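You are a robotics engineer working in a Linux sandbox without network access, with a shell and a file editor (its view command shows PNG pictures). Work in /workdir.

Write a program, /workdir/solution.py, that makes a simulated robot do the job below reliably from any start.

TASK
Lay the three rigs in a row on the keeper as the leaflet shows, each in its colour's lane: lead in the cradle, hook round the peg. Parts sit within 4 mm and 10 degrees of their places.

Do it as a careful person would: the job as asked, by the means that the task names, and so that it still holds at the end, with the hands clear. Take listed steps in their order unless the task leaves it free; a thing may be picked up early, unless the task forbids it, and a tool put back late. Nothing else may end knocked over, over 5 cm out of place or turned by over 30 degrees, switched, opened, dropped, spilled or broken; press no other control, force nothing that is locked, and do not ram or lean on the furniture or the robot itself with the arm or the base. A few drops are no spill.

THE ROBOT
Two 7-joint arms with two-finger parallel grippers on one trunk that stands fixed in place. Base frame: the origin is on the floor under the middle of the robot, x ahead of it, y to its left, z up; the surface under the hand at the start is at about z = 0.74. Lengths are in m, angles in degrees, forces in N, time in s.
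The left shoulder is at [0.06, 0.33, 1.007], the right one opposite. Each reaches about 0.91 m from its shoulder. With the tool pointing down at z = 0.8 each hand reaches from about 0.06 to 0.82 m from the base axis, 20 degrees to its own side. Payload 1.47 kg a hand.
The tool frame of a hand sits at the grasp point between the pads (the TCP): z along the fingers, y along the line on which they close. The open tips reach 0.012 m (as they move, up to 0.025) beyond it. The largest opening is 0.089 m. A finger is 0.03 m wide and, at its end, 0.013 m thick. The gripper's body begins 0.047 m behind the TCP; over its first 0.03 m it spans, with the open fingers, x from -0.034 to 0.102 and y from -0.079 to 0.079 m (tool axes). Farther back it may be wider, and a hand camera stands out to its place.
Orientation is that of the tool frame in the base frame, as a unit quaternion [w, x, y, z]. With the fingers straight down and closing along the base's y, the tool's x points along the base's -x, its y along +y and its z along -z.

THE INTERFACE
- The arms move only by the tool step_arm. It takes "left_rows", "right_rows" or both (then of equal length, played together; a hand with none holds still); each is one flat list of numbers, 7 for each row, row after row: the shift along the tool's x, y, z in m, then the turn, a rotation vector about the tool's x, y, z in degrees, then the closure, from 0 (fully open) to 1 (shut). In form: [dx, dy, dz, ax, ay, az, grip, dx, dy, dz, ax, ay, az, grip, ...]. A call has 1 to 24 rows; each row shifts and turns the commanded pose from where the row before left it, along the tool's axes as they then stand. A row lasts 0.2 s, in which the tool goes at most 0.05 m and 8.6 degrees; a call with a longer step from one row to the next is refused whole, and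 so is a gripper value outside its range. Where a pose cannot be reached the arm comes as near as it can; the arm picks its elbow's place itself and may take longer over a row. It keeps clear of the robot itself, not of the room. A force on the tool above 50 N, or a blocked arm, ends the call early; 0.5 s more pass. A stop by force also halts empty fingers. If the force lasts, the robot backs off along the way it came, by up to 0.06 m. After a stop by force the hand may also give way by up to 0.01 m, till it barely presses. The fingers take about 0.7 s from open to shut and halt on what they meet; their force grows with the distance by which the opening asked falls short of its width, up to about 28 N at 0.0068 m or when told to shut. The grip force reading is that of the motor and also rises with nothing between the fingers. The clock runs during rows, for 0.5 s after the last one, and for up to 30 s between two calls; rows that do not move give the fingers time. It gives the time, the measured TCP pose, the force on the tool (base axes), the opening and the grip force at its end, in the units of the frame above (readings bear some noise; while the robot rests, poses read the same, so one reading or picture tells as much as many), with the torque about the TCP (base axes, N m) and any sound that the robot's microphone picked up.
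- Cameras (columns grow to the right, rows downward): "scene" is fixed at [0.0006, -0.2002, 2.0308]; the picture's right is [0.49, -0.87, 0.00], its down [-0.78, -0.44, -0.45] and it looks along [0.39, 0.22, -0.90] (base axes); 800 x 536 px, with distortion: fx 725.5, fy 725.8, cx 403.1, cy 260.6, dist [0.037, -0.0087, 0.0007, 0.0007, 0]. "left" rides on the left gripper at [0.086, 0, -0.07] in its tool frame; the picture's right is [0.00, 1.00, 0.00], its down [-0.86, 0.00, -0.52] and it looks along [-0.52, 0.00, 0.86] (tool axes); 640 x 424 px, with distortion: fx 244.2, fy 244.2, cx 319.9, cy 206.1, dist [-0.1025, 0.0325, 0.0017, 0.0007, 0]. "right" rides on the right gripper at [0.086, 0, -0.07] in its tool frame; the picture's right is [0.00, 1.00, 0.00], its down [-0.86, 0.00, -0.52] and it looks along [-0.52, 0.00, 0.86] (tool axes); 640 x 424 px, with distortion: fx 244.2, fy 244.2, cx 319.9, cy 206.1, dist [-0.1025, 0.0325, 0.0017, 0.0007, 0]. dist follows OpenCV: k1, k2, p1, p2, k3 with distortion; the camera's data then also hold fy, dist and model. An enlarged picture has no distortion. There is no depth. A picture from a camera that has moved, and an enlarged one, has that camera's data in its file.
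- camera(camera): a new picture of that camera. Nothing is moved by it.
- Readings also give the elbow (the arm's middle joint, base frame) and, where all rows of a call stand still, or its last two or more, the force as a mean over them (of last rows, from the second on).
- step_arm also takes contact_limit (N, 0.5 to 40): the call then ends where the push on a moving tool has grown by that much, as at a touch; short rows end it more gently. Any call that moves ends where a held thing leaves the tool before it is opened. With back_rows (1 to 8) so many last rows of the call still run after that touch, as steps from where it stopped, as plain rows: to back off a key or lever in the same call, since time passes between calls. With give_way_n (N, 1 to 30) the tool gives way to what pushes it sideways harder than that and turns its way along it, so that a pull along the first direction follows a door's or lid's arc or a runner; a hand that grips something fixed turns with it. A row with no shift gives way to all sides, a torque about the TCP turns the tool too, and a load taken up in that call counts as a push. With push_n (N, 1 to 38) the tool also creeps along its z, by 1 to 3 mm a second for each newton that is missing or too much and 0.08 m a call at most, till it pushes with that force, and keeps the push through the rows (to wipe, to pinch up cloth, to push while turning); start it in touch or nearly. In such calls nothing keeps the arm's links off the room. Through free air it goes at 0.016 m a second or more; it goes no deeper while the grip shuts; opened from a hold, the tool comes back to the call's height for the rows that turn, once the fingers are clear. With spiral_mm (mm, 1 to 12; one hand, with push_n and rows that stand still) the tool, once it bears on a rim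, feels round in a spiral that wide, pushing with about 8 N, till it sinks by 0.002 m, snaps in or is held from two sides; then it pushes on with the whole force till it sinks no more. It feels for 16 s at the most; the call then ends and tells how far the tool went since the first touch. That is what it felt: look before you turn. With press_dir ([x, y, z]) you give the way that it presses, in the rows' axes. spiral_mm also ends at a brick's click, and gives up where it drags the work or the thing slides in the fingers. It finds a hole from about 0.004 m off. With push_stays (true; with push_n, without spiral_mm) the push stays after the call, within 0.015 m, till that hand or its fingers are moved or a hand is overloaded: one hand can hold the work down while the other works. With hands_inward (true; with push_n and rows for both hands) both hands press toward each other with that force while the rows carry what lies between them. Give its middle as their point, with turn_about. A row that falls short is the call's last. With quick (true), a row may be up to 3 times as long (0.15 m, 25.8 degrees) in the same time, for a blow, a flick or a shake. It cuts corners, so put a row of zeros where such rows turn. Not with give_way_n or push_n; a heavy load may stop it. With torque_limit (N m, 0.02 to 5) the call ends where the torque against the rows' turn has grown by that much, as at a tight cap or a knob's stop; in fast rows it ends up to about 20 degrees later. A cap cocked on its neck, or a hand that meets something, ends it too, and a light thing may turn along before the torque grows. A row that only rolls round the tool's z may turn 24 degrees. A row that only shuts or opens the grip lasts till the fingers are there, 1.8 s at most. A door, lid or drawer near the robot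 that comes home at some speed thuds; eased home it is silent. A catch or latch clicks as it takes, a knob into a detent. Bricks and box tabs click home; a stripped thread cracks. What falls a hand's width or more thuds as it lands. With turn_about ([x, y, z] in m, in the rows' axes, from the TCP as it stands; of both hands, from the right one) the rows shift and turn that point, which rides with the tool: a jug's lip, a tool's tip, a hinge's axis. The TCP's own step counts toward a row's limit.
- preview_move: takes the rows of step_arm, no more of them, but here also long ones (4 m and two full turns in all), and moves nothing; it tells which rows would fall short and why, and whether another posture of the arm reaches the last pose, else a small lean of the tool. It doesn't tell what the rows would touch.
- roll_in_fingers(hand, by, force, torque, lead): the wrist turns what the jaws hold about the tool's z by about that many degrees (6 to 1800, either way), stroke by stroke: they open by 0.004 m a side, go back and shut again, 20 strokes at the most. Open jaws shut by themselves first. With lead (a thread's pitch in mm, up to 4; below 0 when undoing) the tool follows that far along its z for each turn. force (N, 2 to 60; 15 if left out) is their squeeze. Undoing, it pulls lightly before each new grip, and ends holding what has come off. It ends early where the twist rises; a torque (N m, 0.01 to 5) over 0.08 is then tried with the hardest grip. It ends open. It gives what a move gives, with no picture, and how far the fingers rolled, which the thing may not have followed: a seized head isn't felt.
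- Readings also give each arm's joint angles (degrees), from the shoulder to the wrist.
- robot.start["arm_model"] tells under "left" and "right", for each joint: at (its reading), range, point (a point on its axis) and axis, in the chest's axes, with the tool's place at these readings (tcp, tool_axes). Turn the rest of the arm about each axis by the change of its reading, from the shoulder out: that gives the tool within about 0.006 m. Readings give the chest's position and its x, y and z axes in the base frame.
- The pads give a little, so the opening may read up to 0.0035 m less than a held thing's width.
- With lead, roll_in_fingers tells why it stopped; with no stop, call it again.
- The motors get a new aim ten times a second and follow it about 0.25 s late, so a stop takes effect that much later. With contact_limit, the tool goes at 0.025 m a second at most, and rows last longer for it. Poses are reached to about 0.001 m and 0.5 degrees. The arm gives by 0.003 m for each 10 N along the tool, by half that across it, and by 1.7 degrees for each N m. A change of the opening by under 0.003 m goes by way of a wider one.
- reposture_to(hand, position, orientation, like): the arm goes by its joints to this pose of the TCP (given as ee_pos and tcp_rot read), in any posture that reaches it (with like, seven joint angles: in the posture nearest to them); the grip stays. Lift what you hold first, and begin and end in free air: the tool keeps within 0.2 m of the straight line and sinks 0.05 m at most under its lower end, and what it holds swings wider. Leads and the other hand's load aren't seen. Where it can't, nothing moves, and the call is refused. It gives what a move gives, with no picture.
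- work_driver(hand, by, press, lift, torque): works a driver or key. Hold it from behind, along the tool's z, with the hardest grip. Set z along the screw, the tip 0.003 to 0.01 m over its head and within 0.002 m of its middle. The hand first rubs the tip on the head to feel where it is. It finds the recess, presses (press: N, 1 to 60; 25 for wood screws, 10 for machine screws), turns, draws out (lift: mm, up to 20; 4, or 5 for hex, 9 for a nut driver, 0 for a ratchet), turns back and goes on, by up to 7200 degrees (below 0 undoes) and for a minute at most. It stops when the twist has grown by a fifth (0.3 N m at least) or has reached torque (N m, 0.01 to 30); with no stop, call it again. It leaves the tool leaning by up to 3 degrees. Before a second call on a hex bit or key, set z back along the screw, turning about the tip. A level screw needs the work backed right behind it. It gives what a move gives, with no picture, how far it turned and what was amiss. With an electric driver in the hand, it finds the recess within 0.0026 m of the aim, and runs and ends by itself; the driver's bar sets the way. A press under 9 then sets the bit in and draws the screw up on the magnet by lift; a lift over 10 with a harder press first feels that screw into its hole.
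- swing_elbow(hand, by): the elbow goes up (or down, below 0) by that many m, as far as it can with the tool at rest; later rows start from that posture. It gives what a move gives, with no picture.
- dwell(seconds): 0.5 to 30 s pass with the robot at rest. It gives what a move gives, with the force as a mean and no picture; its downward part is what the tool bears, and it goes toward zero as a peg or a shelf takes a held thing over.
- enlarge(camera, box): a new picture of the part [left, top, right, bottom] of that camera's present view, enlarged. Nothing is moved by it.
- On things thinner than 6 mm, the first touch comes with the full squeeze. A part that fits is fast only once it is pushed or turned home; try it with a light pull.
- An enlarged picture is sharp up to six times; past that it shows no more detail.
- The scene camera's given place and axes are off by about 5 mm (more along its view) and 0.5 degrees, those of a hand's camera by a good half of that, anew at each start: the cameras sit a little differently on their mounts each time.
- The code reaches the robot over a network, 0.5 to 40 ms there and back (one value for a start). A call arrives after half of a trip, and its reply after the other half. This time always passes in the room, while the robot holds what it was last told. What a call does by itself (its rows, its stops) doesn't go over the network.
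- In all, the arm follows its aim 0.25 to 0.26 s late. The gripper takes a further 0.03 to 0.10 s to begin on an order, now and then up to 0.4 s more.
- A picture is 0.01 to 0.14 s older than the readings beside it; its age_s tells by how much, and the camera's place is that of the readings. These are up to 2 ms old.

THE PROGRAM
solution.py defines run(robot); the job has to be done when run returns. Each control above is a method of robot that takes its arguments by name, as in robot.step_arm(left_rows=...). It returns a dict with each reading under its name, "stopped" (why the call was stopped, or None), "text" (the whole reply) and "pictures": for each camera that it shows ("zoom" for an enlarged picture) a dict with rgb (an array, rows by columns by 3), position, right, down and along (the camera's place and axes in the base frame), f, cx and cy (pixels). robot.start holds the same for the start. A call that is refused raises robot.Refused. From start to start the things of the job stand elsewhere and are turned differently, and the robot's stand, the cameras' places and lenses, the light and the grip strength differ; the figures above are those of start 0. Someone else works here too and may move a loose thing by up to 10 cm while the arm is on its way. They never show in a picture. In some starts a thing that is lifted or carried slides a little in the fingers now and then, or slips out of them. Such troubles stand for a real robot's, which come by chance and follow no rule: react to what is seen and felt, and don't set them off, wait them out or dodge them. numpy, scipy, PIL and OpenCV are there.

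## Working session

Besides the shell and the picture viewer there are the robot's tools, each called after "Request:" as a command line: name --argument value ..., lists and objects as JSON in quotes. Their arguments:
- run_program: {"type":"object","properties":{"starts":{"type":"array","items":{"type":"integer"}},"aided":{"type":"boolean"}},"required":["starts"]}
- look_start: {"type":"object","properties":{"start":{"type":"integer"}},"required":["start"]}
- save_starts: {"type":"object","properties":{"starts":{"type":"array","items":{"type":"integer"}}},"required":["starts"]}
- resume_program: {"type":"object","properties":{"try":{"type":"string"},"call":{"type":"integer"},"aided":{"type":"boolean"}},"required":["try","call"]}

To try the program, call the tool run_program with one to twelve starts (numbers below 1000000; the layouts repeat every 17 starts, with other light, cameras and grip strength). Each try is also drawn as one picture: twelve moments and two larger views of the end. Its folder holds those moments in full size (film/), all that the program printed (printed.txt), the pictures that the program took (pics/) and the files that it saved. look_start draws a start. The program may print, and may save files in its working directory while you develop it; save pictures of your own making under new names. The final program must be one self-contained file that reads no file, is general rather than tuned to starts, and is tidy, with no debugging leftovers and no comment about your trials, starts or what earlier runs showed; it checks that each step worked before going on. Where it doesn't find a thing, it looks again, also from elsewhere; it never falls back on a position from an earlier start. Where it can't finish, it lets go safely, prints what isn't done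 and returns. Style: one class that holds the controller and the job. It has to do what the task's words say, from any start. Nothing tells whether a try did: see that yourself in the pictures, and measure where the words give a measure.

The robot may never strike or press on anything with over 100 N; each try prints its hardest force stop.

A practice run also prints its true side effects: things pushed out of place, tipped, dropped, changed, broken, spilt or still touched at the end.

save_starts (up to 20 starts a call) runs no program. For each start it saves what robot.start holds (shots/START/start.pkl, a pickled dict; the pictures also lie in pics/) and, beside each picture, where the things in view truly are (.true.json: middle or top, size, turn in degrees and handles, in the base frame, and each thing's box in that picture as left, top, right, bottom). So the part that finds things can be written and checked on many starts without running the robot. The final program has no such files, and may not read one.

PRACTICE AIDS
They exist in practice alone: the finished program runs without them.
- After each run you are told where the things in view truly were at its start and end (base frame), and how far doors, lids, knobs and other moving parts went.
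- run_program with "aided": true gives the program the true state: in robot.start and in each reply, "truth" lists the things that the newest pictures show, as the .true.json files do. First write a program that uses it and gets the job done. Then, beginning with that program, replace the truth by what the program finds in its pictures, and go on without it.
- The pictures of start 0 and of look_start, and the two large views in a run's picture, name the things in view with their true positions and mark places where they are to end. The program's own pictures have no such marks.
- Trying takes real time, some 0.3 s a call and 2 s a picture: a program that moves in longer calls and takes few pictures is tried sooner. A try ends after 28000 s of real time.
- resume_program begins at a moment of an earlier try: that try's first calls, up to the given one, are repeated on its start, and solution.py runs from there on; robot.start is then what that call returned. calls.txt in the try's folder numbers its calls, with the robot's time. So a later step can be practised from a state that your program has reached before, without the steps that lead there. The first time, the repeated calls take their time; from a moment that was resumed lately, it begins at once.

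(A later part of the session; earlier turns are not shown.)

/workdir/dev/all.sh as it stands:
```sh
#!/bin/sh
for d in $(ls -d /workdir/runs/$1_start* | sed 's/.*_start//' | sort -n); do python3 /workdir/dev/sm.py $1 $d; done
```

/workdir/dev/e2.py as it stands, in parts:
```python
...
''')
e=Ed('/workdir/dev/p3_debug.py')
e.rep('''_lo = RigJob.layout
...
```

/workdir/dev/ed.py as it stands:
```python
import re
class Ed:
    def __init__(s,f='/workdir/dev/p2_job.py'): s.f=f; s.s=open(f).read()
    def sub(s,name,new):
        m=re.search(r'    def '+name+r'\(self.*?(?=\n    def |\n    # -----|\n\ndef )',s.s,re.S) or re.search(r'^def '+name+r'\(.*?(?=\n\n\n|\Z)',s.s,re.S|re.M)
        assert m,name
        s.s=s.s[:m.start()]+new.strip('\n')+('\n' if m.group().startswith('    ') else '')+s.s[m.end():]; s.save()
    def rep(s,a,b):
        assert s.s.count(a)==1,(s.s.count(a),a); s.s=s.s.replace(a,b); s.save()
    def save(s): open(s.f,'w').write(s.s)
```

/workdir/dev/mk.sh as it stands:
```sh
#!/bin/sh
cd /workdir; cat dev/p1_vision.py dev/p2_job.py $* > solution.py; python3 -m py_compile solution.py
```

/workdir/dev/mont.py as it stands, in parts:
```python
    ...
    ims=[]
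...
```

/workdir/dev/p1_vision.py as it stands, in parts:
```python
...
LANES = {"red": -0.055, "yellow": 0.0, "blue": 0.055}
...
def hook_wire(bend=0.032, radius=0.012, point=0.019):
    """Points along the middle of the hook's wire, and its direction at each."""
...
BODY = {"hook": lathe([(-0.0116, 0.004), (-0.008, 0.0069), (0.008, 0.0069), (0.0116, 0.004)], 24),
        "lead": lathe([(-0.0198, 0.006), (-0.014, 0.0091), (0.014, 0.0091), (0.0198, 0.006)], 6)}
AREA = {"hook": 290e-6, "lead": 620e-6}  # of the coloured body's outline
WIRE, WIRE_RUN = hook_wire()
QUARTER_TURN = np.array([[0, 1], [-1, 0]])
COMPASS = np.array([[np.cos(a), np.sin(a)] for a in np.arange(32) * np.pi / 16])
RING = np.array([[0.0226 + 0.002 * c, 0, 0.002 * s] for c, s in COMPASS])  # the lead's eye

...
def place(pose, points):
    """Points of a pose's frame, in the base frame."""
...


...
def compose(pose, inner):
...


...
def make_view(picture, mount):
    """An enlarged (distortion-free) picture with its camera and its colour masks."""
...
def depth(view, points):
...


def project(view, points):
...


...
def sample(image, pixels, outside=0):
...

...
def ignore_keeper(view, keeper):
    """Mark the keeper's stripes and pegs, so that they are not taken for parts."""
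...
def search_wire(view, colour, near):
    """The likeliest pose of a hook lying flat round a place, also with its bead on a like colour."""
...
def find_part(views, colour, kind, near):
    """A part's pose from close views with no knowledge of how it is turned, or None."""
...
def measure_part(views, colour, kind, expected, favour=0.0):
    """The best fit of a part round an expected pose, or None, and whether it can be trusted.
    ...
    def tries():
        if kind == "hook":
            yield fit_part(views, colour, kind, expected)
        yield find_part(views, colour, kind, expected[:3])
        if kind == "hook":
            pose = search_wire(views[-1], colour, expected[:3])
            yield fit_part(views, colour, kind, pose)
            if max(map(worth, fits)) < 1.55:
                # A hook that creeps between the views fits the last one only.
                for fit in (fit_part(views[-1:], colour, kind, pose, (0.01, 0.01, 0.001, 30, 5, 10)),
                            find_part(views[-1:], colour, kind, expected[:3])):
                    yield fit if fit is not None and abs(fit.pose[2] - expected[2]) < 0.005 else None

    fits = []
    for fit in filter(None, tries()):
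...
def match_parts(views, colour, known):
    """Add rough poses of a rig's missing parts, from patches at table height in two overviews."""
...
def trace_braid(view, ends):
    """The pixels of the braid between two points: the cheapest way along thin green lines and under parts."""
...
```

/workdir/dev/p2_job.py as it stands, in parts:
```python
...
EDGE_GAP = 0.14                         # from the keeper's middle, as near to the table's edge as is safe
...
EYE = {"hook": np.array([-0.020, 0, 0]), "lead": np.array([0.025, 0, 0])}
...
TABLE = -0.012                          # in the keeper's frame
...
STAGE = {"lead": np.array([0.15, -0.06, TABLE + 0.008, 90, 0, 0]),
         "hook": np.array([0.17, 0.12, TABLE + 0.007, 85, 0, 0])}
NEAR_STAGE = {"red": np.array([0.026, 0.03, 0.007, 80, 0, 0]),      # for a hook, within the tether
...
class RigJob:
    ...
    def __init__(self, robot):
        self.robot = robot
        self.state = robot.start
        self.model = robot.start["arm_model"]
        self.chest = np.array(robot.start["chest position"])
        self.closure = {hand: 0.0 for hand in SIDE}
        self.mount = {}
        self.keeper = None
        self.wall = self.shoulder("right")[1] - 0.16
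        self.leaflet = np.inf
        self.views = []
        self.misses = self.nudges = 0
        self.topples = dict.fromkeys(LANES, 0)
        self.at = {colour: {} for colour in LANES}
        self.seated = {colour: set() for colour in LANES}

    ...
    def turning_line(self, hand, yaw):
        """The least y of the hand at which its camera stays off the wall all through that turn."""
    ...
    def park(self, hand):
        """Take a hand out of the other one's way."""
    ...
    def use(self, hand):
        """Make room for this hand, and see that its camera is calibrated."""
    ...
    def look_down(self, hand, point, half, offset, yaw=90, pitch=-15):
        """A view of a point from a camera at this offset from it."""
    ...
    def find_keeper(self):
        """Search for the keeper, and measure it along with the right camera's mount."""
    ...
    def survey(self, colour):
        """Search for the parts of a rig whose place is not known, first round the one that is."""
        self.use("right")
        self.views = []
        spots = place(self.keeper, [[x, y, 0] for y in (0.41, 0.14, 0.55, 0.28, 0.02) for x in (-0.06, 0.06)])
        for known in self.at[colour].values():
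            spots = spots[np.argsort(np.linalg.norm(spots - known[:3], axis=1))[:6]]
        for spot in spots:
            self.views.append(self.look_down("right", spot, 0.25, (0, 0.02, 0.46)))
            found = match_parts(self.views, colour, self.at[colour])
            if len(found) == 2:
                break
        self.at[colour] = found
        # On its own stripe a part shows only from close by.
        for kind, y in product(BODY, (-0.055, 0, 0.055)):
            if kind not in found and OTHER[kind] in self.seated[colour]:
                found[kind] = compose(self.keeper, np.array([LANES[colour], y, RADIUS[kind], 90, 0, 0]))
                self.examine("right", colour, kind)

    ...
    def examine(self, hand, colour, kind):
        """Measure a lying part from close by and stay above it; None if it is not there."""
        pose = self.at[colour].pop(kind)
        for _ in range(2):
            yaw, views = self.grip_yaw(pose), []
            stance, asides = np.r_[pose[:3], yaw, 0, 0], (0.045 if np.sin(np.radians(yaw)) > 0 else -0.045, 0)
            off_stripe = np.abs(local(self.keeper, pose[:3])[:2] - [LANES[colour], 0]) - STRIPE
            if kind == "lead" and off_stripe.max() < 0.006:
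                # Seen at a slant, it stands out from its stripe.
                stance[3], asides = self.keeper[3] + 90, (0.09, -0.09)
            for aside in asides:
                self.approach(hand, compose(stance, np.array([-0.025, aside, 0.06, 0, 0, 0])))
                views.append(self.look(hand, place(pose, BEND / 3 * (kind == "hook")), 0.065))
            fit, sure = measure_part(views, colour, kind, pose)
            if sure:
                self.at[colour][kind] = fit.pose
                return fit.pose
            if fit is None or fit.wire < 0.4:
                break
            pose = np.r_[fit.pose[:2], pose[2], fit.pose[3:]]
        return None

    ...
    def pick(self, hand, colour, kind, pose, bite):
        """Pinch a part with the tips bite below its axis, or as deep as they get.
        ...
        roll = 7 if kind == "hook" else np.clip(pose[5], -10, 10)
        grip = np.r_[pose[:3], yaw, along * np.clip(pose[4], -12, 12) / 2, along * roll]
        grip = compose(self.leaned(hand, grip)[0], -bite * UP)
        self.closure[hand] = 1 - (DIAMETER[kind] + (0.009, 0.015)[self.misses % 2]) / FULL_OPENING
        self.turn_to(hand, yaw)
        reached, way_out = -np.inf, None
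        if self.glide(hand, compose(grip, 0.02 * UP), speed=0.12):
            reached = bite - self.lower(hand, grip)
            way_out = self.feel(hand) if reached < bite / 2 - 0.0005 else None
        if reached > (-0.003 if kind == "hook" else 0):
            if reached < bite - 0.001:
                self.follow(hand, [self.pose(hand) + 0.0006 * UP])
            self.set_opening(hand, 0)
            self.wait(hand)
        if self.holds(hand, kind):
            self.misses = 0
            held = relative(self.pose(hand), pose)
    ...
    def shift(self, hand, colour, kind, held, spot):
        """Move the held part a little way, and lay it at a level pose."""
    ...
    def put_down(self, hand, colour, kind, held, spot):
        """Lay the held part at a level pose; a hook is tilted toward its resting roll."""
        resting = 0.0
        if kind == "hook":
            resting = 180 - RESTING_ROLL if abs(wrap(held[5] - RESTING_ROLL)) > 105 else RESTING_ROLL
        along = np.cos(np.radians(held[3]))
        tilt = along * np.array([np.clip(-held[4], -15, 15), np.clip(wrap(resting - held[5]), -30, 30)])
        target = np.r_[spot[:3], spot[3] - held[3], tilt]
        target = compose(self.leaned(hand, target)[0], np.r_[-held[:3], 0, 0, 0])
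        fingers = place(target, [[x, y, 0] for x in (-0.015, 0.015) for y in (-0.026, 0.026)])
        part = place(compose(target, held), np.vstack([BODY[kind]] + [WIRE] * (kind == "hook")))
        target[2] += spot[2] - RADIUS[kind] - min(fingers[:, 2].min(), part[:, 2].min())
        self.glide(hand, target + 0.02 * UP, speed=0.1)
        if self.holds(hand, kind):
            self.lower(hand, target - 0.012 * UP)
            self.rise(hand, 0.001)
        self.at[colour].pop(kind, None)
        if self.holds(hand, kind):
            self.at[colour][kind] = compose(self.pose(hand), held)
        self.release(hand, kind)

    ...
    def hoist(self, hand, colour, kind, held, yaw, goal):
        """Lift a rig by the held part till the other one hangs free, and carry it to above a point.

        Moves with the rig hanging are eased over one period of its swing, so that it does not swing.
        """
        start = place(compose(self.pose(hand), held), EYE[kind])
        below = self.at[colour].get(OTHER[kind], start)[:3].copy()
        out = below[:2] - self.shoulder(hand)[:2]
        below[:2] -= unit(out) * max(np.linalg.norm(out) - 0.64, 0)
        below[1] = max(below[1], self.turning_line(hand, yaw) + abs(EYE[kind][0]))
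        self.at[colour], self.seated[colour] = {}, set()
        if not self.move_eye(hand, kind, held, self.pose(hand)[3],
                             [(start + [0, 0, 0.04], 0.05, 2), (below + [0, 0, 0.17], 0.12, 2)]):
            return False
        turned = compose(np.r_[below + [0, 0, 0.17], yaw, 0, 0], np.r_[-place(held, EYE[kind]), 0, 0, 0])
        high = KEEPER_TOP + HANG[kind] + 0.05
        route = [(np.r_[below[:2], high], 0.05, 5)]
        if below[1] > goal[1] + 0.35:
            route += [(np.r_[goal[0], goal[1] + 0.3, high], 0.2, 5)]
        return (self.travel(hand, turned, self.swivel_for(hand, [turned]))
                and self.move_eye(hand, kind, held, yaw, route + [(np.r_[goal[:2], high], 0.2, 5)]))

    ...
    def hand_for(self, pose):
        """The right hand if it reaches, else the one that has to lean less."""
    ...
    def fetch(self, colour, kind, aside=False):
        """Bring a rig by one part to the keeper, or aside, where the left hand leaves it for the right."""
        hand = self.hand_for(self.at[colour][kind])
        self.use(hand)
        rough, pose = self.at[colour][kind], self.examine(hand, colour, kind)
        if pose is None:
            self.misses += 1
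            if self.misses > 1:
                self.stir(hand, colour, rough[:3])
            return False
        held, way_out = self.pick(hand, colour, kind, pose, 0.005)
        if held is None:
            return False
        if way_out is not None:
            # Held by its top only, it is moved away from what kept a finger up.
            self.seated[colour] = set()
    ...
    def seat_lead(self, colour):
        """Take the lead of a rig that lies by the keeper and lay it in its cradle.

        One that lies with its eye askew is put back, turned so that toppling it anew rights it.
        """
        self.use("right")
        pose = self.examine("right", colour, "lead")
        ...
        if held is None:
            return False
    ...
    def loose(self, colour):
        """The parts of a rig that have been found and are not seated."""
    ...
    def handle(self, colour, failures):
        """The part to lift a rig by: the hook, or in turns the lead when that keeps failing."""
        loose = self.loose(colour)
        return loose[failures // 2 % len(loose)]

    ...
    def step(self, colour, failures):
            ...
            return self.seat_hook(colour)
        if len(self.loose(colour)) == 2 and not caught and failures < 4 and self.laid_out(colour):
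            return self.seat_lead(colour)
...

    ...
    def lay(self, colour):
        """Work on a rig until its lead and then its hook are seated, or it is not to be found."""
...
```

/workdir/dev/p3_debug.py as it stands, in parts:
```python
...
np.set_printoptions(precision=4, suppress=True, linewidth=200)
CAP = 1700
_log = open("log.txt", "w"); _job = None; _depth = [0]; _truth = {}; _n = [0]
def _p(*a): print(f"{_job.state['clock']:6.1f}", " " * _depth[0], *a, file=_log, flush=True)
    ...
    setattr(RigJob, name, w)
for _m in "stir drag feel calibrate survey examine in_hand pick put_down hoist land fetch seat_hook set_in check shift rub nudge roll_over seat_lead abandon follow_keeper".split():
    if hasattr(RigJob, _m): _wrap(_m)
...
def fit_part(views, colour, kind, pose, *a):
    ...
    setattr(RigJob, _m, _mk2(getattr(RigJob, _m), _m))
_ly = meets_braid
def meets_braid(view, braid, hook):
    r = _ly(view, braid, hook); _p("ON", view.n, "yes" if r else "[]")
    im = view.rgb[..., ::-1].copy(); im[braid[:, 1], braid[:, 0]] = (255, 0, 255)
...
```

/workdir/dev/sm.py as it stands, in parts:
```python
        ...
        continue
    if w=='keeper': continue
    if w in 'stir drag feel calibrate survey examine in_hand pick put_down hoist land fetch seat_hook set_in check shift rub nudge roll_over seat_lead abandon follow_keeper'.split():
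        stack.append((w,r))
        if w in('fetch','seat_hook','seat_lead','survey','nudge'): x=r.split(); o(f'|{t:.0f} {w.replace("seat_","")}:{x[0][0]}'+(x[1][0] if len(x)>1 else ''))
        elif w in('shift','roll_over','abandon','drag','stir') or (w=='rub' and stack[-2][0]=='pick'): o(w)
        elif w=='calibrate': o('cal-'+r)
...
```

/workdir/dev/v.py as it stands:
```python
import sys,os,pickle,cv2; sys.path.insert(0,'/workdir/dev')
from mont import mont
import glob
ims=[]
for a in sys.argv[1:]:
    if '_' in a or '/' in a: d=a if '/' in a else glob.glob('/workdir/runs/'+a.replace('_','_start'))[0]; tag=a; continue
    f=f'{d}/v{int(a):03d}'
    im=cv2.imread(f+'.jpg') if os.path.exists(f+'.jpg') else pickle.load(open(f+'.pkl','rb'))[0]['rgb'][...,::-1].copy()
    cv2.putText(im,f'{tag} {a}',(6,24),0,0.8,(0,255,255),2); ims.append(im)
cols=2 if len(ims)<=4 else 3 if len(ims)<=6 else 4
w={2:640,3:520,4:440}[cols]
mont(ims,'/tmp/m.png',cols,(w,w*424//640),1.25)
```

View /tmp/m.png

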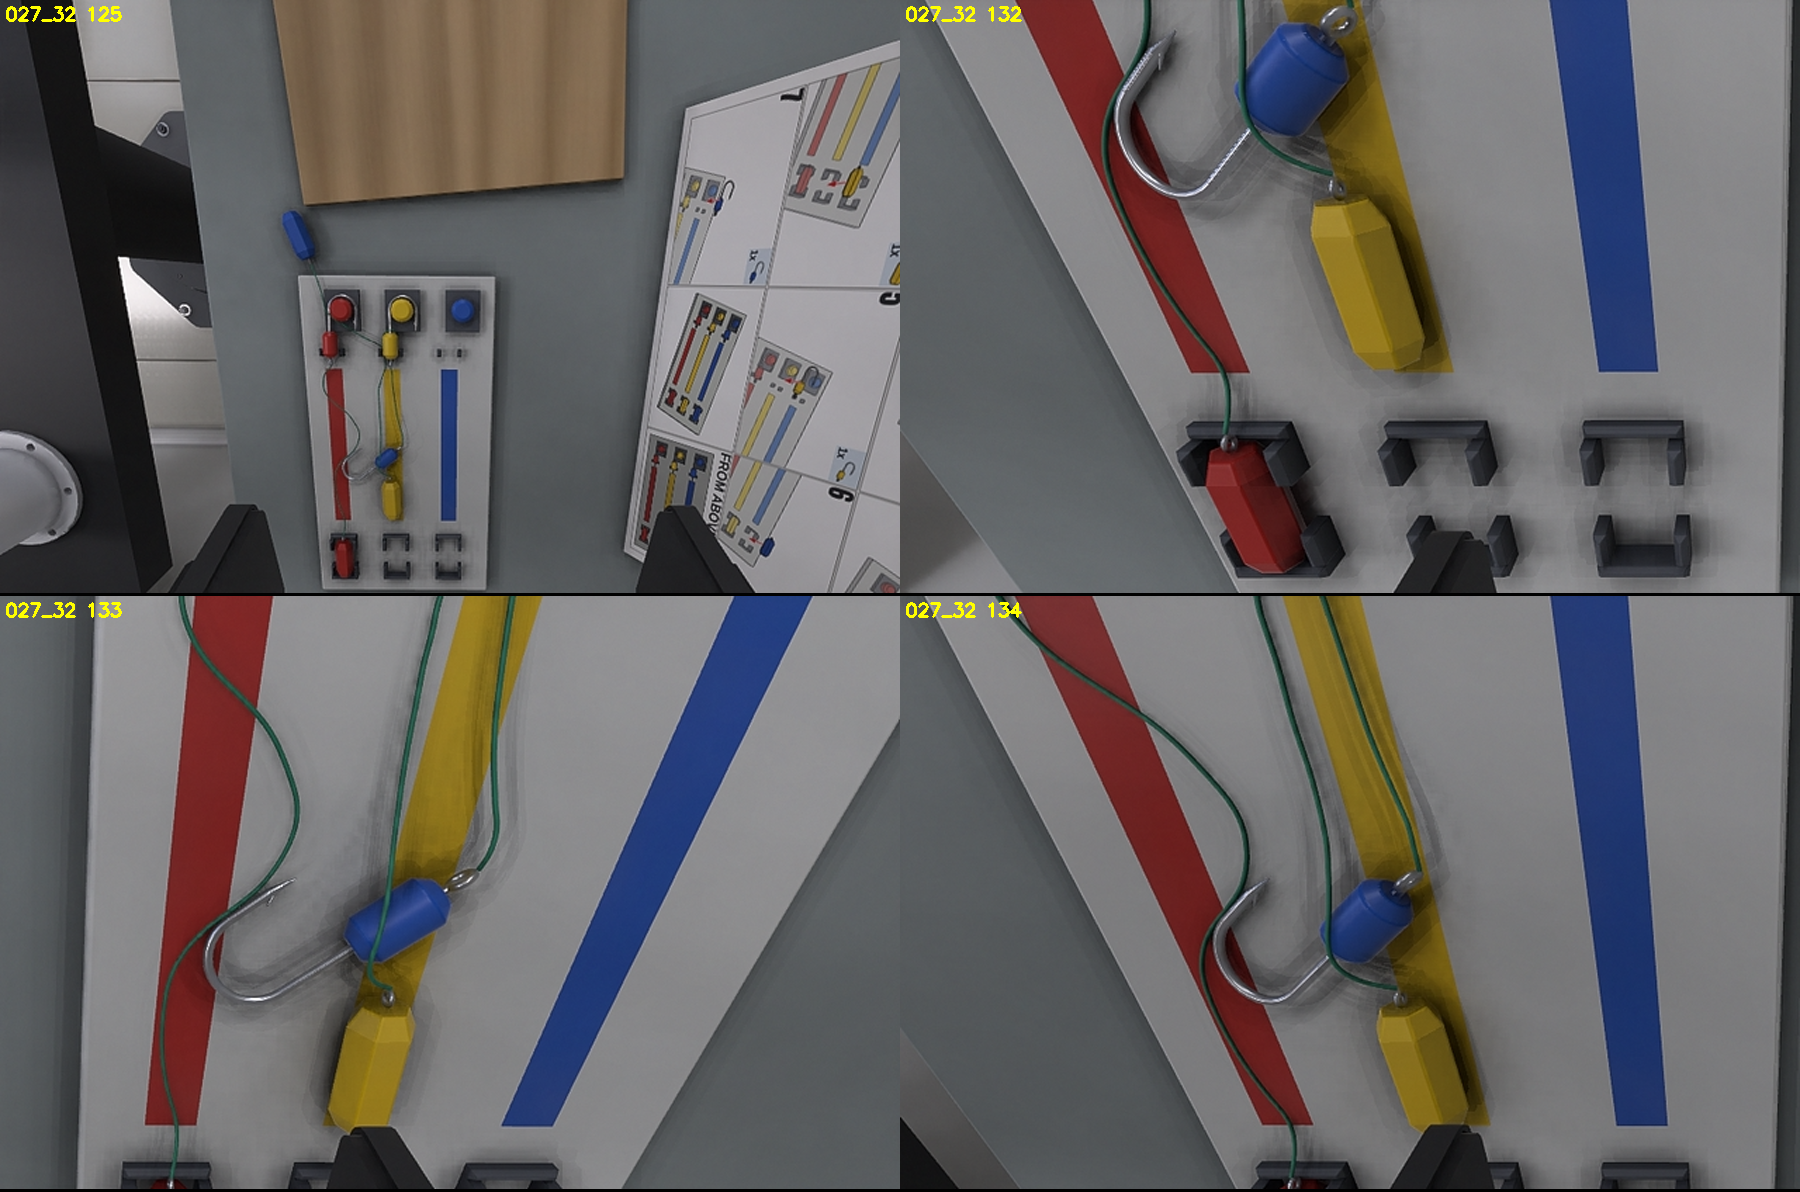

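```bash
cd /workdir; cat > dev/tcov.py <<'E'
import glob,re,sys,pickle,numpy as np,cv2
exec(open('/workdir/dev/p1_vision.py').read())
def load(d,n):
    p=pickle.load(open(f'{d}/v{n:03d}.pkl','rb')); v=make_view(p[0],p[1])
    ignore_keeper(v,p[2]); return v
line=np.vstack([[[x,0,0] for x in np.arange(-0.009,0.017,0.003)],WIRE])
dense=np.vstack([np.linspace(a,b,10,endpoint=False) for a,b in zip(line,line[1:])])
out=[]
if __name__=='__main__':
  for f in sorted(glob.glob('/workdir/runs/02[1-7]_start*/log.txt')):
    d=f[:-8]; L=open(f).read().split('\n'); ex=None
    for l in L:
        m=re.match(r' *([\d.]+) +(\S+) ?(.*)',l)
        if not m: continue
        if m[2]=='examine': ex=m[3]; n=None
        elif m[2]=='fit' and ex: n=int(re.match(r'\[([^]]*)\]',m[3])[1].split(', ')[-1])
        elif m[2]=='->' and ex:
            if 'hook' in ex and m[3].startswith('[') and n:
                pose=np.array([float(x) for x in m[3].strip('[]').split()]); r=[]
                for k in (n-1,n):
                    v=load(d,k); s=sample(v.masks['braid'].astype(np.float32),project(v,place(pose,dense))); r.append(round(float(s.sum()),1))
                out.append((d[-20:].split('/')[-1],n,m[1],ex,r,pose))
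            ex=None
  print(len(out))
  pickle.dump(out,open('/tmp/cov.pkl','wb'))
  for o in out:
    if max(o[4])>0: print(o[:5])
E
python3 dev/tcov.py
```

```text
417
('023_start14', 33, '227.9', 'right yellow hook', [7.8, 6.1])
('025_start18', 51, '445.7', 'right red hook', [3.0, 1.5])
('025_start18', 53, '469.4', 'right red hook', [4.2, 5.0])
('025_start22', 99, '716.6', 'right blue hook', [2.4, 2.2])
('025_start22', 125, '842.6', 'right blue hook', [3.1, 2.2])
('025_start22', 127, '869.0', 'right blue hook', [2.6, 3.8])
('027_start30', 62, '541.1', 'right blue hook', [45.5, 5.4])
('027_start32', 56, '550.6', 'right yellow hook', [3.2, 3.0])
('027_start32', 112, '1013.1', 'right yellow hook', [7.2, 6.6])
('027_start32', 176, '1366.9', 'right blue hook', [6.1, 6.2])
('027_start32', 230, '1601.7', 'right yellow hook', [7.8, 9.2])
('027_start32', 236, '1645.2', 'right yellow hook', [7.3, 3.6])
('027_start35', 63, '623.6', 'right yellow hook', [3.7, 3.2])
('027_start37', 113, '1161.4', 'right blue hook', [3.1, 2.0])
```

```bash
cd /workdir; python3 dev/v.py 023_14 33 025_18 51 53 025_22 99 125 127 027_30 61 62 027_32 112 176 027_37 113 027_32 80; python3 dev/sm.py 023 14 200 500;  python3 dev/sm.py 025 18 330 700; python3 dev/sm.py 025 22 650 1000
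```

```text
14: ok[89 t0] ok[90 t180] |209 survey:y |220 fetch:yh |277 lead:y EXAM-NONE(v33) |287 survey:y |296 lead:y drag MISS(v40) |320 lead:y ring-60/t60 shift |348 fetch:yh |437 lead:y ring0/t0 ok[90 t0] |479 hook:y END 734
18: MISS(v39) |336 fetch:rh DROP HOIST-FAIL abandon |360 survey:r |373 nudge:rl ok[90 t0] |389 hook:r DROP abandon |436 hook:r MISS(v51) |465 hook:r ok[89 t0] BAD(v56)[89 t0] |525 survey:r EXAM-NONE(v56) EXAM-NONE(v56) EXAM-NONE(v56) ONLY(hook) |578 survey:r EXAM-NONE(v56) EXAM-NONE(v56) EXAM-NONE(v56) ONLY(hook) |633 survey:r |676 fetch:rl END 1550
22: DROP abandon |654 hook:b EXAM-NONE(v83) |659 survey:b EXAM-NONE(v93) EXAM-NONE(v95) |704 hook:b ok[89 t6] BAD(v110)[91 t0] |776 fetch:bl HOIST-FAIL abandon |798 survey:b |835 fetch:bh drag MISS(v125) |864 fetch:bh MISS(v127) |882 fetch:bl SIDE(v129) shift |913 fetch:bl |963 lead:b ring-60/t60 shift |991 fetch:bh END 1237
```

View /tmp/m.png

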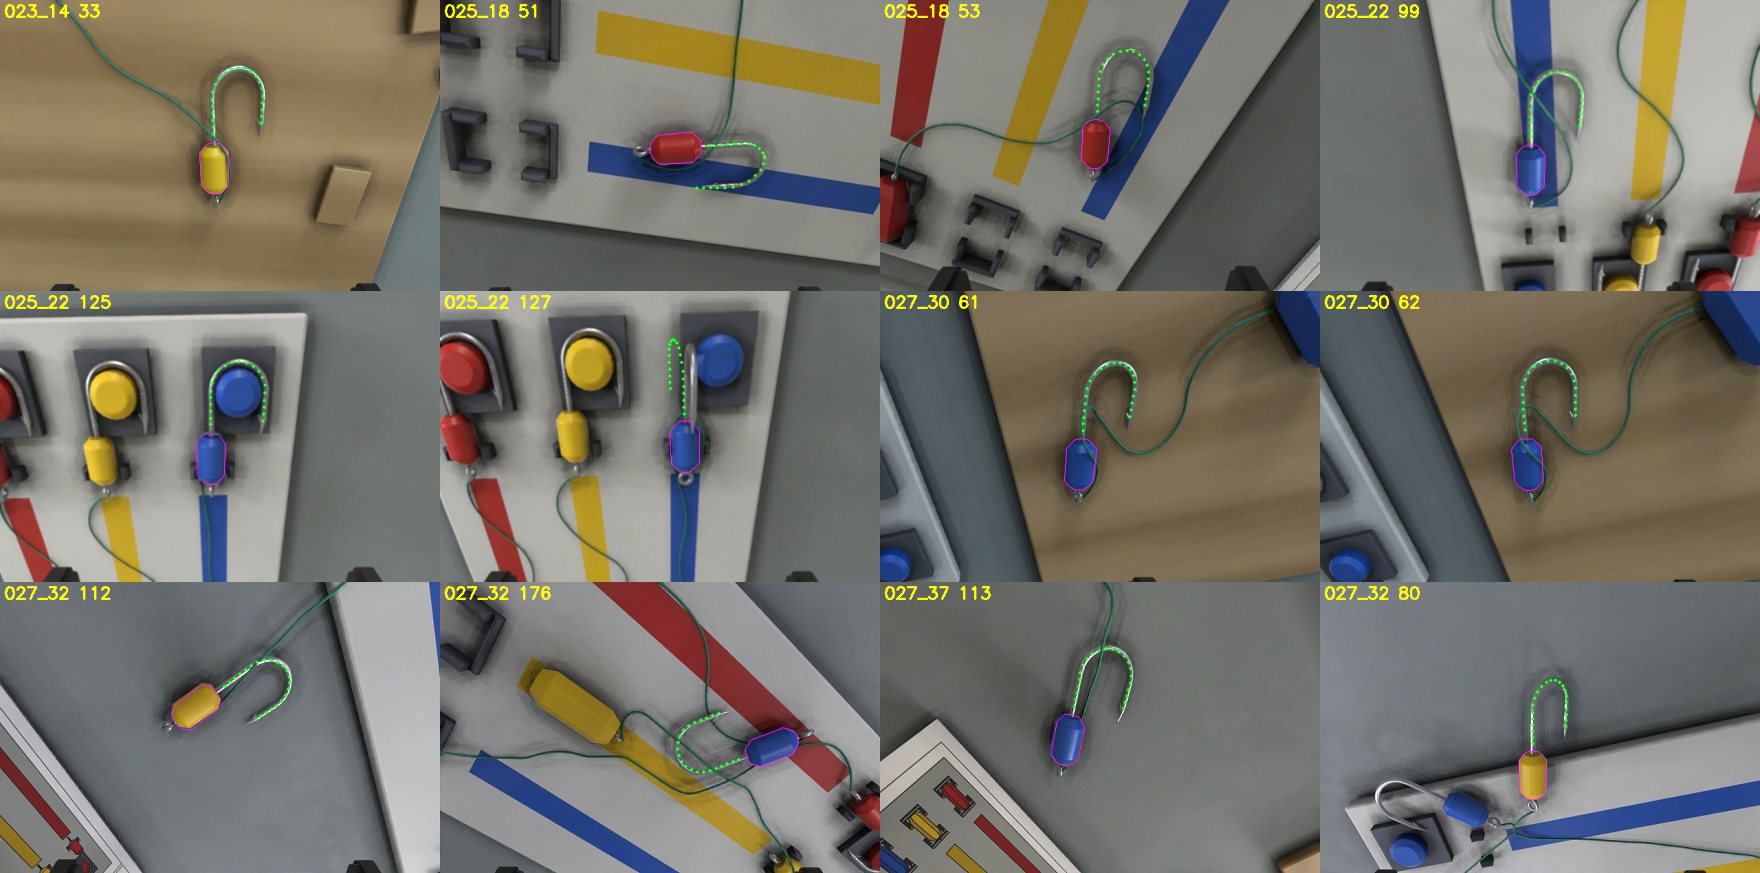

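```bash
cd /workdir; python3 - <<'E'
import glob,re,numpy as np
for col in ('red','yellow','blue'):
  o=[]
  for f in sorted(glob.glob('/workdir/runs/02[2-7]_start*/log.txt')):
    L=open(f).read().split('\n'); k=None; first=True; arm=False
    for l in L:
        m=re.match(r' *([\d.]+) +(\S+) ?(.*)',l)
        if not m: continue
        if m[2]=='keeper' and k is None: k=[float(x) for x in re.search(r'\[([^]]*)\]',m[3])[1].split()]
        if m[2]=='hoist': kind=m[3].split()[2]
        if m[2]=='seat_hook' and m[3]==col and first: arm=True; first=False
        if arm and m[2] in('pick','roll_over'):
            p=[float(x) for x in re.search(r'\[([^]]*)\]',m[3])[1].split()]; arm=False
            if kind=='hook': o.append('%.0f,%.0f,%.0f'%((p[0]-k[0])*1e3,(p[1]-k[1])*1e3,p[3]))
  print(col,' '.join(o))
E
```

```text
red 26,35,86 25,47,38 27,29,76 24,40,63 25,43,51 47,64,1 25,30,78 25,34,78 -2,-17,149 31,51,129 24,32,70 25,35,73 24,32,79 31,53,28 24,41,56 24,35,65 41,61,5 41,60,3 24,36,76 26,31,75 24,40,56 25,31,73 45,55,11 11,75,184 25,34,69 25,41,48 25,36,59
yellow 138,81,80 131,85,76 131,86,26 131,86,30 134,83,26 133,85,25 139,80,74 131,86,28 132,85,29 128,89,28 134,84,28 132,84,26 132,82,32 133,85,28 160,46,110 133,85,24 135,84,26 158,57,48 132,83,28 134,84,28 131,86,27
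blue 151,107,36 154,106,37 150,108,37 152,107,37 188,72,118 151,107,39 148,109,38 150,108,38 188,71,119 151,108,40 153,106,38 151,107,39 153,106,37 153,106,35 162,101,90 152,107,39 158,104,35 152,107,35 151,108,37 154,102,92 153,107,32 153,107,38 152,107,38 153,107,36
```

```bash
cd /workdir; python3 - <<'E'
import sys; sys.path.insert(0,'dev')
from ed import Ed
v=Ed('/workdir/dev/p1_vision.py')
v.rep('''        yield find_part(views, colour, kind, expected[:3])
        if kind == "hook":
            pose = search_wire(views[-1], colour, expected[:3])
            yield fit_part(views, colour, kind, pose)
            if max(map(worth, fits)) < 1.55:
                # A hook that creeps between the views fits the last one only.
                for fit in (fit_part(views[-1:], colour, kind, pose, (0.01, 0.01, 0.001, 30, 5, 10)),
                            find_part(views[-1:], colour, kind, expected[:3])):
                    yield fit if fit is not None and abs(fit.pose[2] - expected[2]) < 0.005 else None
''','''        yield find_part(views, colour, kind, expected[:3])
        if kind == "hook":
            pose = search_wire(views[-1], colour, expected[:3])
            yield fit_part(views, colour, kind, pose)
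        if max(map(worth, fits), default=0) < 1.55:
            # A hook that creeps fits the last view only, and a lead on its stripe may stand out in just one.
            singles = [find_part(views[-1:], colour, kind, expected[:3]),
                       find_part(views[:1], colour, kind, expected[:3]) if kind == "lead" else
                       fit_part(views[-1:], colour, kind, pose, (0.01, 0.01, 0.001, 30, 5, 10))]
            yield from (fit for fit in singles if fit is not None and abs(fit.pose[2] - expected[2]) < 0.005)
''')
v.sub('meets_braid','''
def meets_braid(view, braid, kind, pose):
    """Whether a part with this pose touches a braid's pixels, or nearly."""
    outline = project(view, place(pose, OUTLINE[kind]))
    return cKDTree(braid).query(outline)[0].min() < 0.004 * view.f / depth(view, pose[:3])


def under_braid(view, hook):
    """Whether braid runs over a hook with this pose, so that lifting the hook would hitch it round."""
    line = np.vstack([np.linspace([-0.009, 0, 0], WIRE[0], 9, endpoint=False), WIRE])
    line = np.linspace(line[:-1], line[1:], 10, endpoint=False)
    return sample(view.masks["braid"].astype(np.float32), project(view, place(hook, line))).sum() > 1
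''')
v.rep('''WIRE, WIRE_RUN = hook_wire()
''','''WIRE, WIRE_RUN = hook_wire()
OUTLINE = {"hook": np.vstack([BODY["hook"], WIRE]),
           "lead": np.linspace(BODY["lead"], BODY["lead"] * [-1, 1, 1], 7).reshape(-1, 3)}
''')
e=Ed()
e.rep('''        part = place(compose(target, held), np.vstack([BODY[kind]] + [WIRE] * (kind == "hook")))
''','''        part = place(compose(target, held), OUTLINE[kind])
''')
e.rep('''np.array([0.17, 0.12, TABLE + 0.007, 85, 0, 0])''','''np.array([0.156, 0.112, TABLE + 0.007, 85, 0, 0])''')
e.rep('''if reached < bite / 2 - 0.0005 else None''','''if reached < bite / 5 else None''')
e.rep('''        self.views = []
        self.misses = self.nudges = 0
''','''        self.views = []
        self.fouled = False     # whether braid lies over the part that was examined last
        self.misses = self.nudges = 0
''')
e.rep('''                self.at[colour][kind] = fit.pose
                return fit.pose
''','''                self.at[colour][kind] = fit.pose
                self.fouled = kind == "hook" and under_braid(views[-1], fit.pose)
                return fit.pose
''')
e.rep('''        below[1] = max(below[1], self.turning_line(hand, yaw) + abs(EYE[kind][0]))
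''','''        below[0] = max(below[0], self.keeper[0] - EDGE_GAP + 0.04)
        below[1] = max(below[1], self.turning_line(hand, yaw) + abs(EYE[kind][0]))
''')
e.rep('''        self.use("right")
        pose = self.examine("right", colour, "lead")
        held, way_out''','''        self.use("right")
        if self.examine("right", colour, "hook") is None:
            return False
        if self.fouled:
            self.fetch(colour, "lead")
            return False
        pose = self.examine("right", colour, "lead")
        held, way_out''')
e.rep('''        One that lies with its eye askew is put back, turned so that toppling it anew rights it.
''','''        One that lies with its eye askew is put back, turned so that toppling it anew rights it.
        Where the braid lies over the hook, the rig is first lifted by the lead, which takes it off.
''')
e.rep('''        if pose is None:
            return False
        spot, upright =''','''        if pose is None or self.fouled:
            return self.fouled and pose is not None and self.fetch(colour, "hook")
        spot, upright =''')
e.rep('''        return loose[failures // 2 % len(loose)]''','''        return loose[-1 if failures % 6 > 3 else 0]''')
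e.rep('''not caught and failures < 4 and self.laid_out''','''not caught and failures < 3 and self.laid_out''')
e.sub('uncover','''
    def draw_back(self, colour):
        """Move a lead by its length toward its eye, which takes it off a braid that it lies across."""
        hand = self.hand_for(self.at[colour]["lead"])
        self.use(hand)
        pose = self.examine(hand, colour, "lead")
        held, _ = (None, None) if pose is None else self.pick(hand, colour, "lead", pose, 0.003)
        if held is not None:
            self.shift(hand, colour, "lead", held, np.r_[place(pose, [0.045, 0, 0]), pose[3], 0, 0])

    def uncover(self, colour):
        """Lay aside any rig whose hook lies on this one's braid and would be caught up by it."""
        self.at[colour] = {}
        self.survey(colour)
        if len(self.at[colour]) < 2:
            return
        ends = np.array([place(self.at[colour]["hook"], EYE["hook"]), self.at[colour]["lead"][:3]])
        view = self.look_down("right", ends.mean(0), 0.17, (0, -0.03, 0.40))
        braid, views = trace_braid(view, ends), self.views + [view]
        for other in (each for each in LANES if each != colour and not self.seated[each]):
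            self.at[other] = match_parts(views, other, {})
            across = [kind for kind, pose in self.at[other].items() if meets_braid(view, braid, kind, pose)]
            if "hook" not in across:
                continue
            self.at[colour] = {}
            if "lead" in across:
                self.draw_back(other)
            for failures in range(8):
                if len(self.at[other]) < 2:
                    self.survey(other)
                if not self.loose(other) or self.fetch(other, self.handle(other, failures), aside=True):
                    break
''')
d=Ed('/workdir/dev/p3_debug.py')
d.rep('''def meets_braid(view, braid, hook):
    r = _ly(view, braid, hook); _p("ON", view.n, "yes" if r else "[]")''','''_ub = under_braid
def under_braid(view, hook):
    r = _ub(view, hook)
    if r: _p("FOUL", view.n)
    return r
def meets_braid(view, braid, kind, hook):
    r = _ly(view, braid, kind, hook); _p("ON", view.n, kind if r else "[]")''')
d.rep('"stir drag feel','"draw_back stir drag feel')
d.rep('CAP = 1700','CAP = 2400')
s=Ed('/workdir/dev/sm.py')
s.rep("    if w=='keeper': continue","    if w=='keeper': continue\n    if w=='FOUL': o(f'FOUL(v{r})'); continue")
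s.rep("if w in 'stir drag","if w in 'draw_back stir drag")
s.rep("('shift','roll_over',","('draw_back','shift','roll_over',")
E
python3 - <<'E'
import sys; sys.path.insert(0,'/workdir/dev')
from tcov import *
np.set_printoptions(precision=4,suppress=True)
d='/workdir/runs/027_start32'
for a,y in ((131,-0.055),(133,0),(135,0.055),(149,-0.055)):
    try:
        vs=[load(d,a),load(d,a+1)]
    except Exception as ex: print(ex); continue
    fit,sure=measure_part(vs,'yellow','lead',np.array([0.453,-0.28+y,0.7596,90,0,0]))
    print(a,sure,fit and (fit.pose,fit.misfit,fit.views))
out=pickle.load(open('/tmp/cov.pkl','rb'))
print(sum(under_braid(load('/workdir/runs/'+o[0],o[1]),o[5]) for o in out if max(o[4])>0))
E
```

```text
131 True (array([ 0.4487, -0.3345,  0.7574, 90.0425, -4.1178, -1.1271]), np.float64(0.0001593345681798155), 1)
133 False None
135 False None
149 False None
14
```

```bash
cd /workdir; python3 - <<'E'
import sys; sys.path.insert(0,'dev')
from ed import Ed
e=Ed()
e.rep('''        if pose is None or self.fouled:
            return self.fouled and pose is not None and self.fetch(colour, "hook")
''','''        if pose is None:
            return False
        if self.fouled:
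            return self.fetch(colour, "hook")
''')
E
cat > dev/p7_weave.py <<'E'
CAP = 520
def TEST(job):
    job.park("left"); job.find_keeper(); job.lay("yellow")
    job.look_down("right", job.keeper[:3] + [0.04, 0.2, 0], 0.25, (0, 0.02, 0.46))
E
dev/mk.sh dev/p3_debug.py dev/p7_weave.py
```

```text
(no output)
```

Request:
run_program --starts '[20,37,54,71]' --aided true

```text
start 20: the program ran to its end; ended at 530 s after 357 calls; force stops 0; side effects: none; picture: runs/028_start20/film.png
truly, at the start (base frame, m): red beaded hook middle [0.622, 0.248, 0.753], turned -145.0 degrees; red lead weight middle [0.668, 0.096, 0.748], turned -60.0 degrees; yellow beaded hook middle [0.328, 0.077, 0.745], turned -132.0 degrees; yellow lead weight middle [0.467, 0.038, 0.757], turned 24.0 degrees; blue beaded hook middle [0.392, 0.073, 0.754], turned -169.0 degrees; blue lead weight middle [0.407, 0.037, 0.758], turned 93.0 degrees; rig keeper middle [0.46, -0.28, 0.753], turned -90.0 degrees; blue rig braid middle [0.421, 0.071, 0.751]; yellow rig braid middle [0.375, 0.064, 0.748]; rig parts board middle [0.506, 0.083, 0.747], turned -95.0 degrees; red rig braid middle [0.628, 0.176, 0.75]; rig leaflet middle [0.834, -0.081, 0.873], turned -96.0 degrees
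truly, at the end (base frame, m): red beaded hook middle [0.623, 0.248, 0.753], turned -145.0 degrees; red lead weight middle [0.668, 0.096, 0.748], turned -60.0 degrees; yellow beaded hook middle [0.659, -0.185, 0.745], turned 152.0 degrees; yellow lead weight middle [0.578, -0.372, 0.748], turned -54.0 degrees; blue beaded hook middle [0.612, -0.334, 0.754], turned -68.0 degrees; blue lead weight middle [0.634, -0.318, 0.748], turned 74.0 degrees; yellow rig braid middle [0.599, -0.257, 0.745]; blue rig braid middle [0.591, -0.372, 0.745]; rig keeper middle [0.46, -0.28, 0.753], turned -90.0 degrees; rig leaflet middle [0.834, -0.081, 0.873], turned -96.0 degrees; rig parts board middle [0.506, 0.083, 0.747], turned -95.0 degrees; red rig braid middle [0.628, 0.175, 0.75]
EXCEPTION
t 529.8 pics 50 {'red': [], 'yellow': [], 'blue': []}

start 37: the program ran to its end; ended at 338 s after 231 calls; force stops 0; side effects: none; picture: runs/028_start37/film.png
truly, at the start (base frame, m): red beaded hook middle [0.622, 0.248, 0.753], turned -145.0 degrees; red lead weight middle [0.668, 0.096, 0.748], turned -60.0 degrees; yellow beaded hook middle [0.328, 0.077, 0.745], turned -132.0 degrees; yellow lead weight middle [0.467, 0.038, 0.757], turned 24.0 degrees; blue beaded hook middle [0.392, 0.073, 0.754], turned -169.0 degrees; blue lead weight middle [0.407, 0.037, 0.758], turned 93.0 degrees; blue rig braid middle [0.421, 0.071, 0.751]; yellow rig braid middle [0.375, 0.064, 0.748]; rig keeper middle [0.46, -0.28, 0.753], turned -90.0 degrees; rig parts board middle [0.506, 0.083, 0.747], turned -95.0 degrees; red rig braid middle [0.628, 0.176, 0.75]; rig leaflet middle [0.834, -0.081, 0.873], turned -96.0 degrees
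truly, at the end (base frame, m): red beaded hook middle [0.622, 0.248, 0.753], turned -146.0 degrees; red lead weight middle [0.668, 0.096, 0.748], turned -60.0 degrees; yellow beaded hook middle [0.462, -0.164, 0.759], turned -91.0 degrees; yellow lead weight middle [0.452, -0.398, 0.76], turned -90.0 degrees; blue beaded hook middle [0.408, 0.208, 0.756], turned -44.0 degrees; blue lead weight middle [0.52, 0.097, 0.757], turned -54.0 degrees; yellow rig braid middle [0.456, -0.288, 0.756]; rig keeper middle [0.46, -0.28, 0.753], turned -90.0 degrees; rig parts board middle [0.506, 0.083, 0.747], turned -95.0 degrees; rig leaflet middle [0.834, -0.081, 0.873], turned -96.0 degrees
t 337.8 pics 41 {'red': [], 'yellow': ['hook', 'lead'], 'blue': []}

start 54: the program ran to its end; ended at 542 s after 372 calls; force stops 0; side effects: yellow rig hook is still touched; picture: runs/028_start54/film.png
truly, at the start (base frame, m): red beaded hook middle [0.622, 0.249, 0.753], turned -145.0 degrees; red lead weight middle [0.668, 0.096, 0.748], turned -60.0 degrees; yellow beaded hook middle [0.328, 0.077, 0.745], turned -132.0 degrees; yellow lead weight middle [0.467, 0.038, 0.757], turned 24.0 degrees; blue beaded hook middle [0.392, 0.073, 0.754], turned -169.0 degrees; blue lead weight middle [0.407, 0.037, 0.758], turned 93.0 degrees; rig keeper middle [0.46, -0.28, 0.753], turned -90.0 degrees; blue rig braid middle [0.421, 0.071, 0.751]; rig parts board middle [0.506, 0.083, 0.747], turned -95.0 degrees; yellow rig braid middle [0.374, 0.064, 0.748]; red rig braid middle [0.627, 0.176, 0.75]; rig leaflet middle [0.834, -0.081, 0.873], turned -96.0 degrees
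truly, at the end (base frame, m): red beaded hook middle [0.622, 0.249, 0.753], turned -145.0 degrees; red lead weight middle [0.668, 0.096, 0.748], turned -60.0 degrees; yellow beaded hook middle [0.463, -0.164, 0.78], turned -90.0 degrees; yellow lead weight middle [0.453, -0.396, 0.76], turned -90.0 degrees; blue beaded hook middle [0.58, -0.356, 0.754], turned -19.0 degrees; blue lead weight middle [0.611, -0.348, 0.748], turned 72.0 degrees; rig keeper middle [0.46, -0.28, 0.753], turned -90.0 degrees; yellow rig braid middle [0.453, -0.284, 0.758]; blue rig braid middle [0.636, -0.343, 0.744]; rig parts board middle [0.506, 0.083, 0.747], turned -95.0 degrees; rig leaflet middle [0.834, -0.081, 0.873], turned -96.0 degrees; red rig braid middle [0.627, 0.176, 0.75]
EXCEPTION
t 541.8 pics 55 {'red': [], 'yellow': ['lead'], 'blue': []}

start 71: the program ran to its end; ended at 521 s after 370 calls; force stops 0; side effects: none; picture: runs/028_start71/film.png
truly, at the start (base frame, m): red beaded hook middle [0.622, 0.248, 0.753], turned -145.0 degrees; red lead weight middle [0.668, 0.096, 0.748], turned -60.0 degrees; yellow beaded hook middle [0.328, 0.077, 0.745], turned -132.0 degrees; yellow lead weight middle [0.467, 0.038, 0.757], turned 24.0 degrees; blue beaded hook middle [0.392, 0.073, 0.754], turned -169.0 degrees; blue lead weight middle [0.407, 0.037, 0.758], turned 93.0 degrees; blue rig braid middle [0.421, 0.071, 0.751]; yellow rig braid middle [0.375, 0.064, 0.748]; rig parts board middle [0.506, 0.083, 0.747], turned -95.0 degrees; red rig braid middle [0.628, 0.176, 0.75]; rig keeper middle [0.46, -0.28, 0.753], turned -90.0 degrees
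truly, at the end (base frame, m): red beaded hook middle [0.622, 0.248, 0.753], turned -146.0 degrees; red lead weight middle [0.668, 0.096, 0.748], turned -60.0 degrees; yellow beaded hook middle [0.603, -0.207, 0.745], turned -167.0 degrees; yellow lead weight middle [0.452, -0.397, 0.761], turned -90.0 degrees; blue beaded hook middle [0.578, -0.272, 0.745], turned -76.0 degrees; blue lead weight middle [0.613, -0.296, 0.748], turned 27.0 degrees; rig keeper middle [0.46, -0.28, 0.753], turned -90.0 degrees; yellow rig braid middle [0.511, -0.29, 0.755]; blue rig braid middle [0.551, -0.302, 0.751]
EXCEPTION
t 521.2 pics 75 {'red': [], 'yellow': [], 'blue': []}
```

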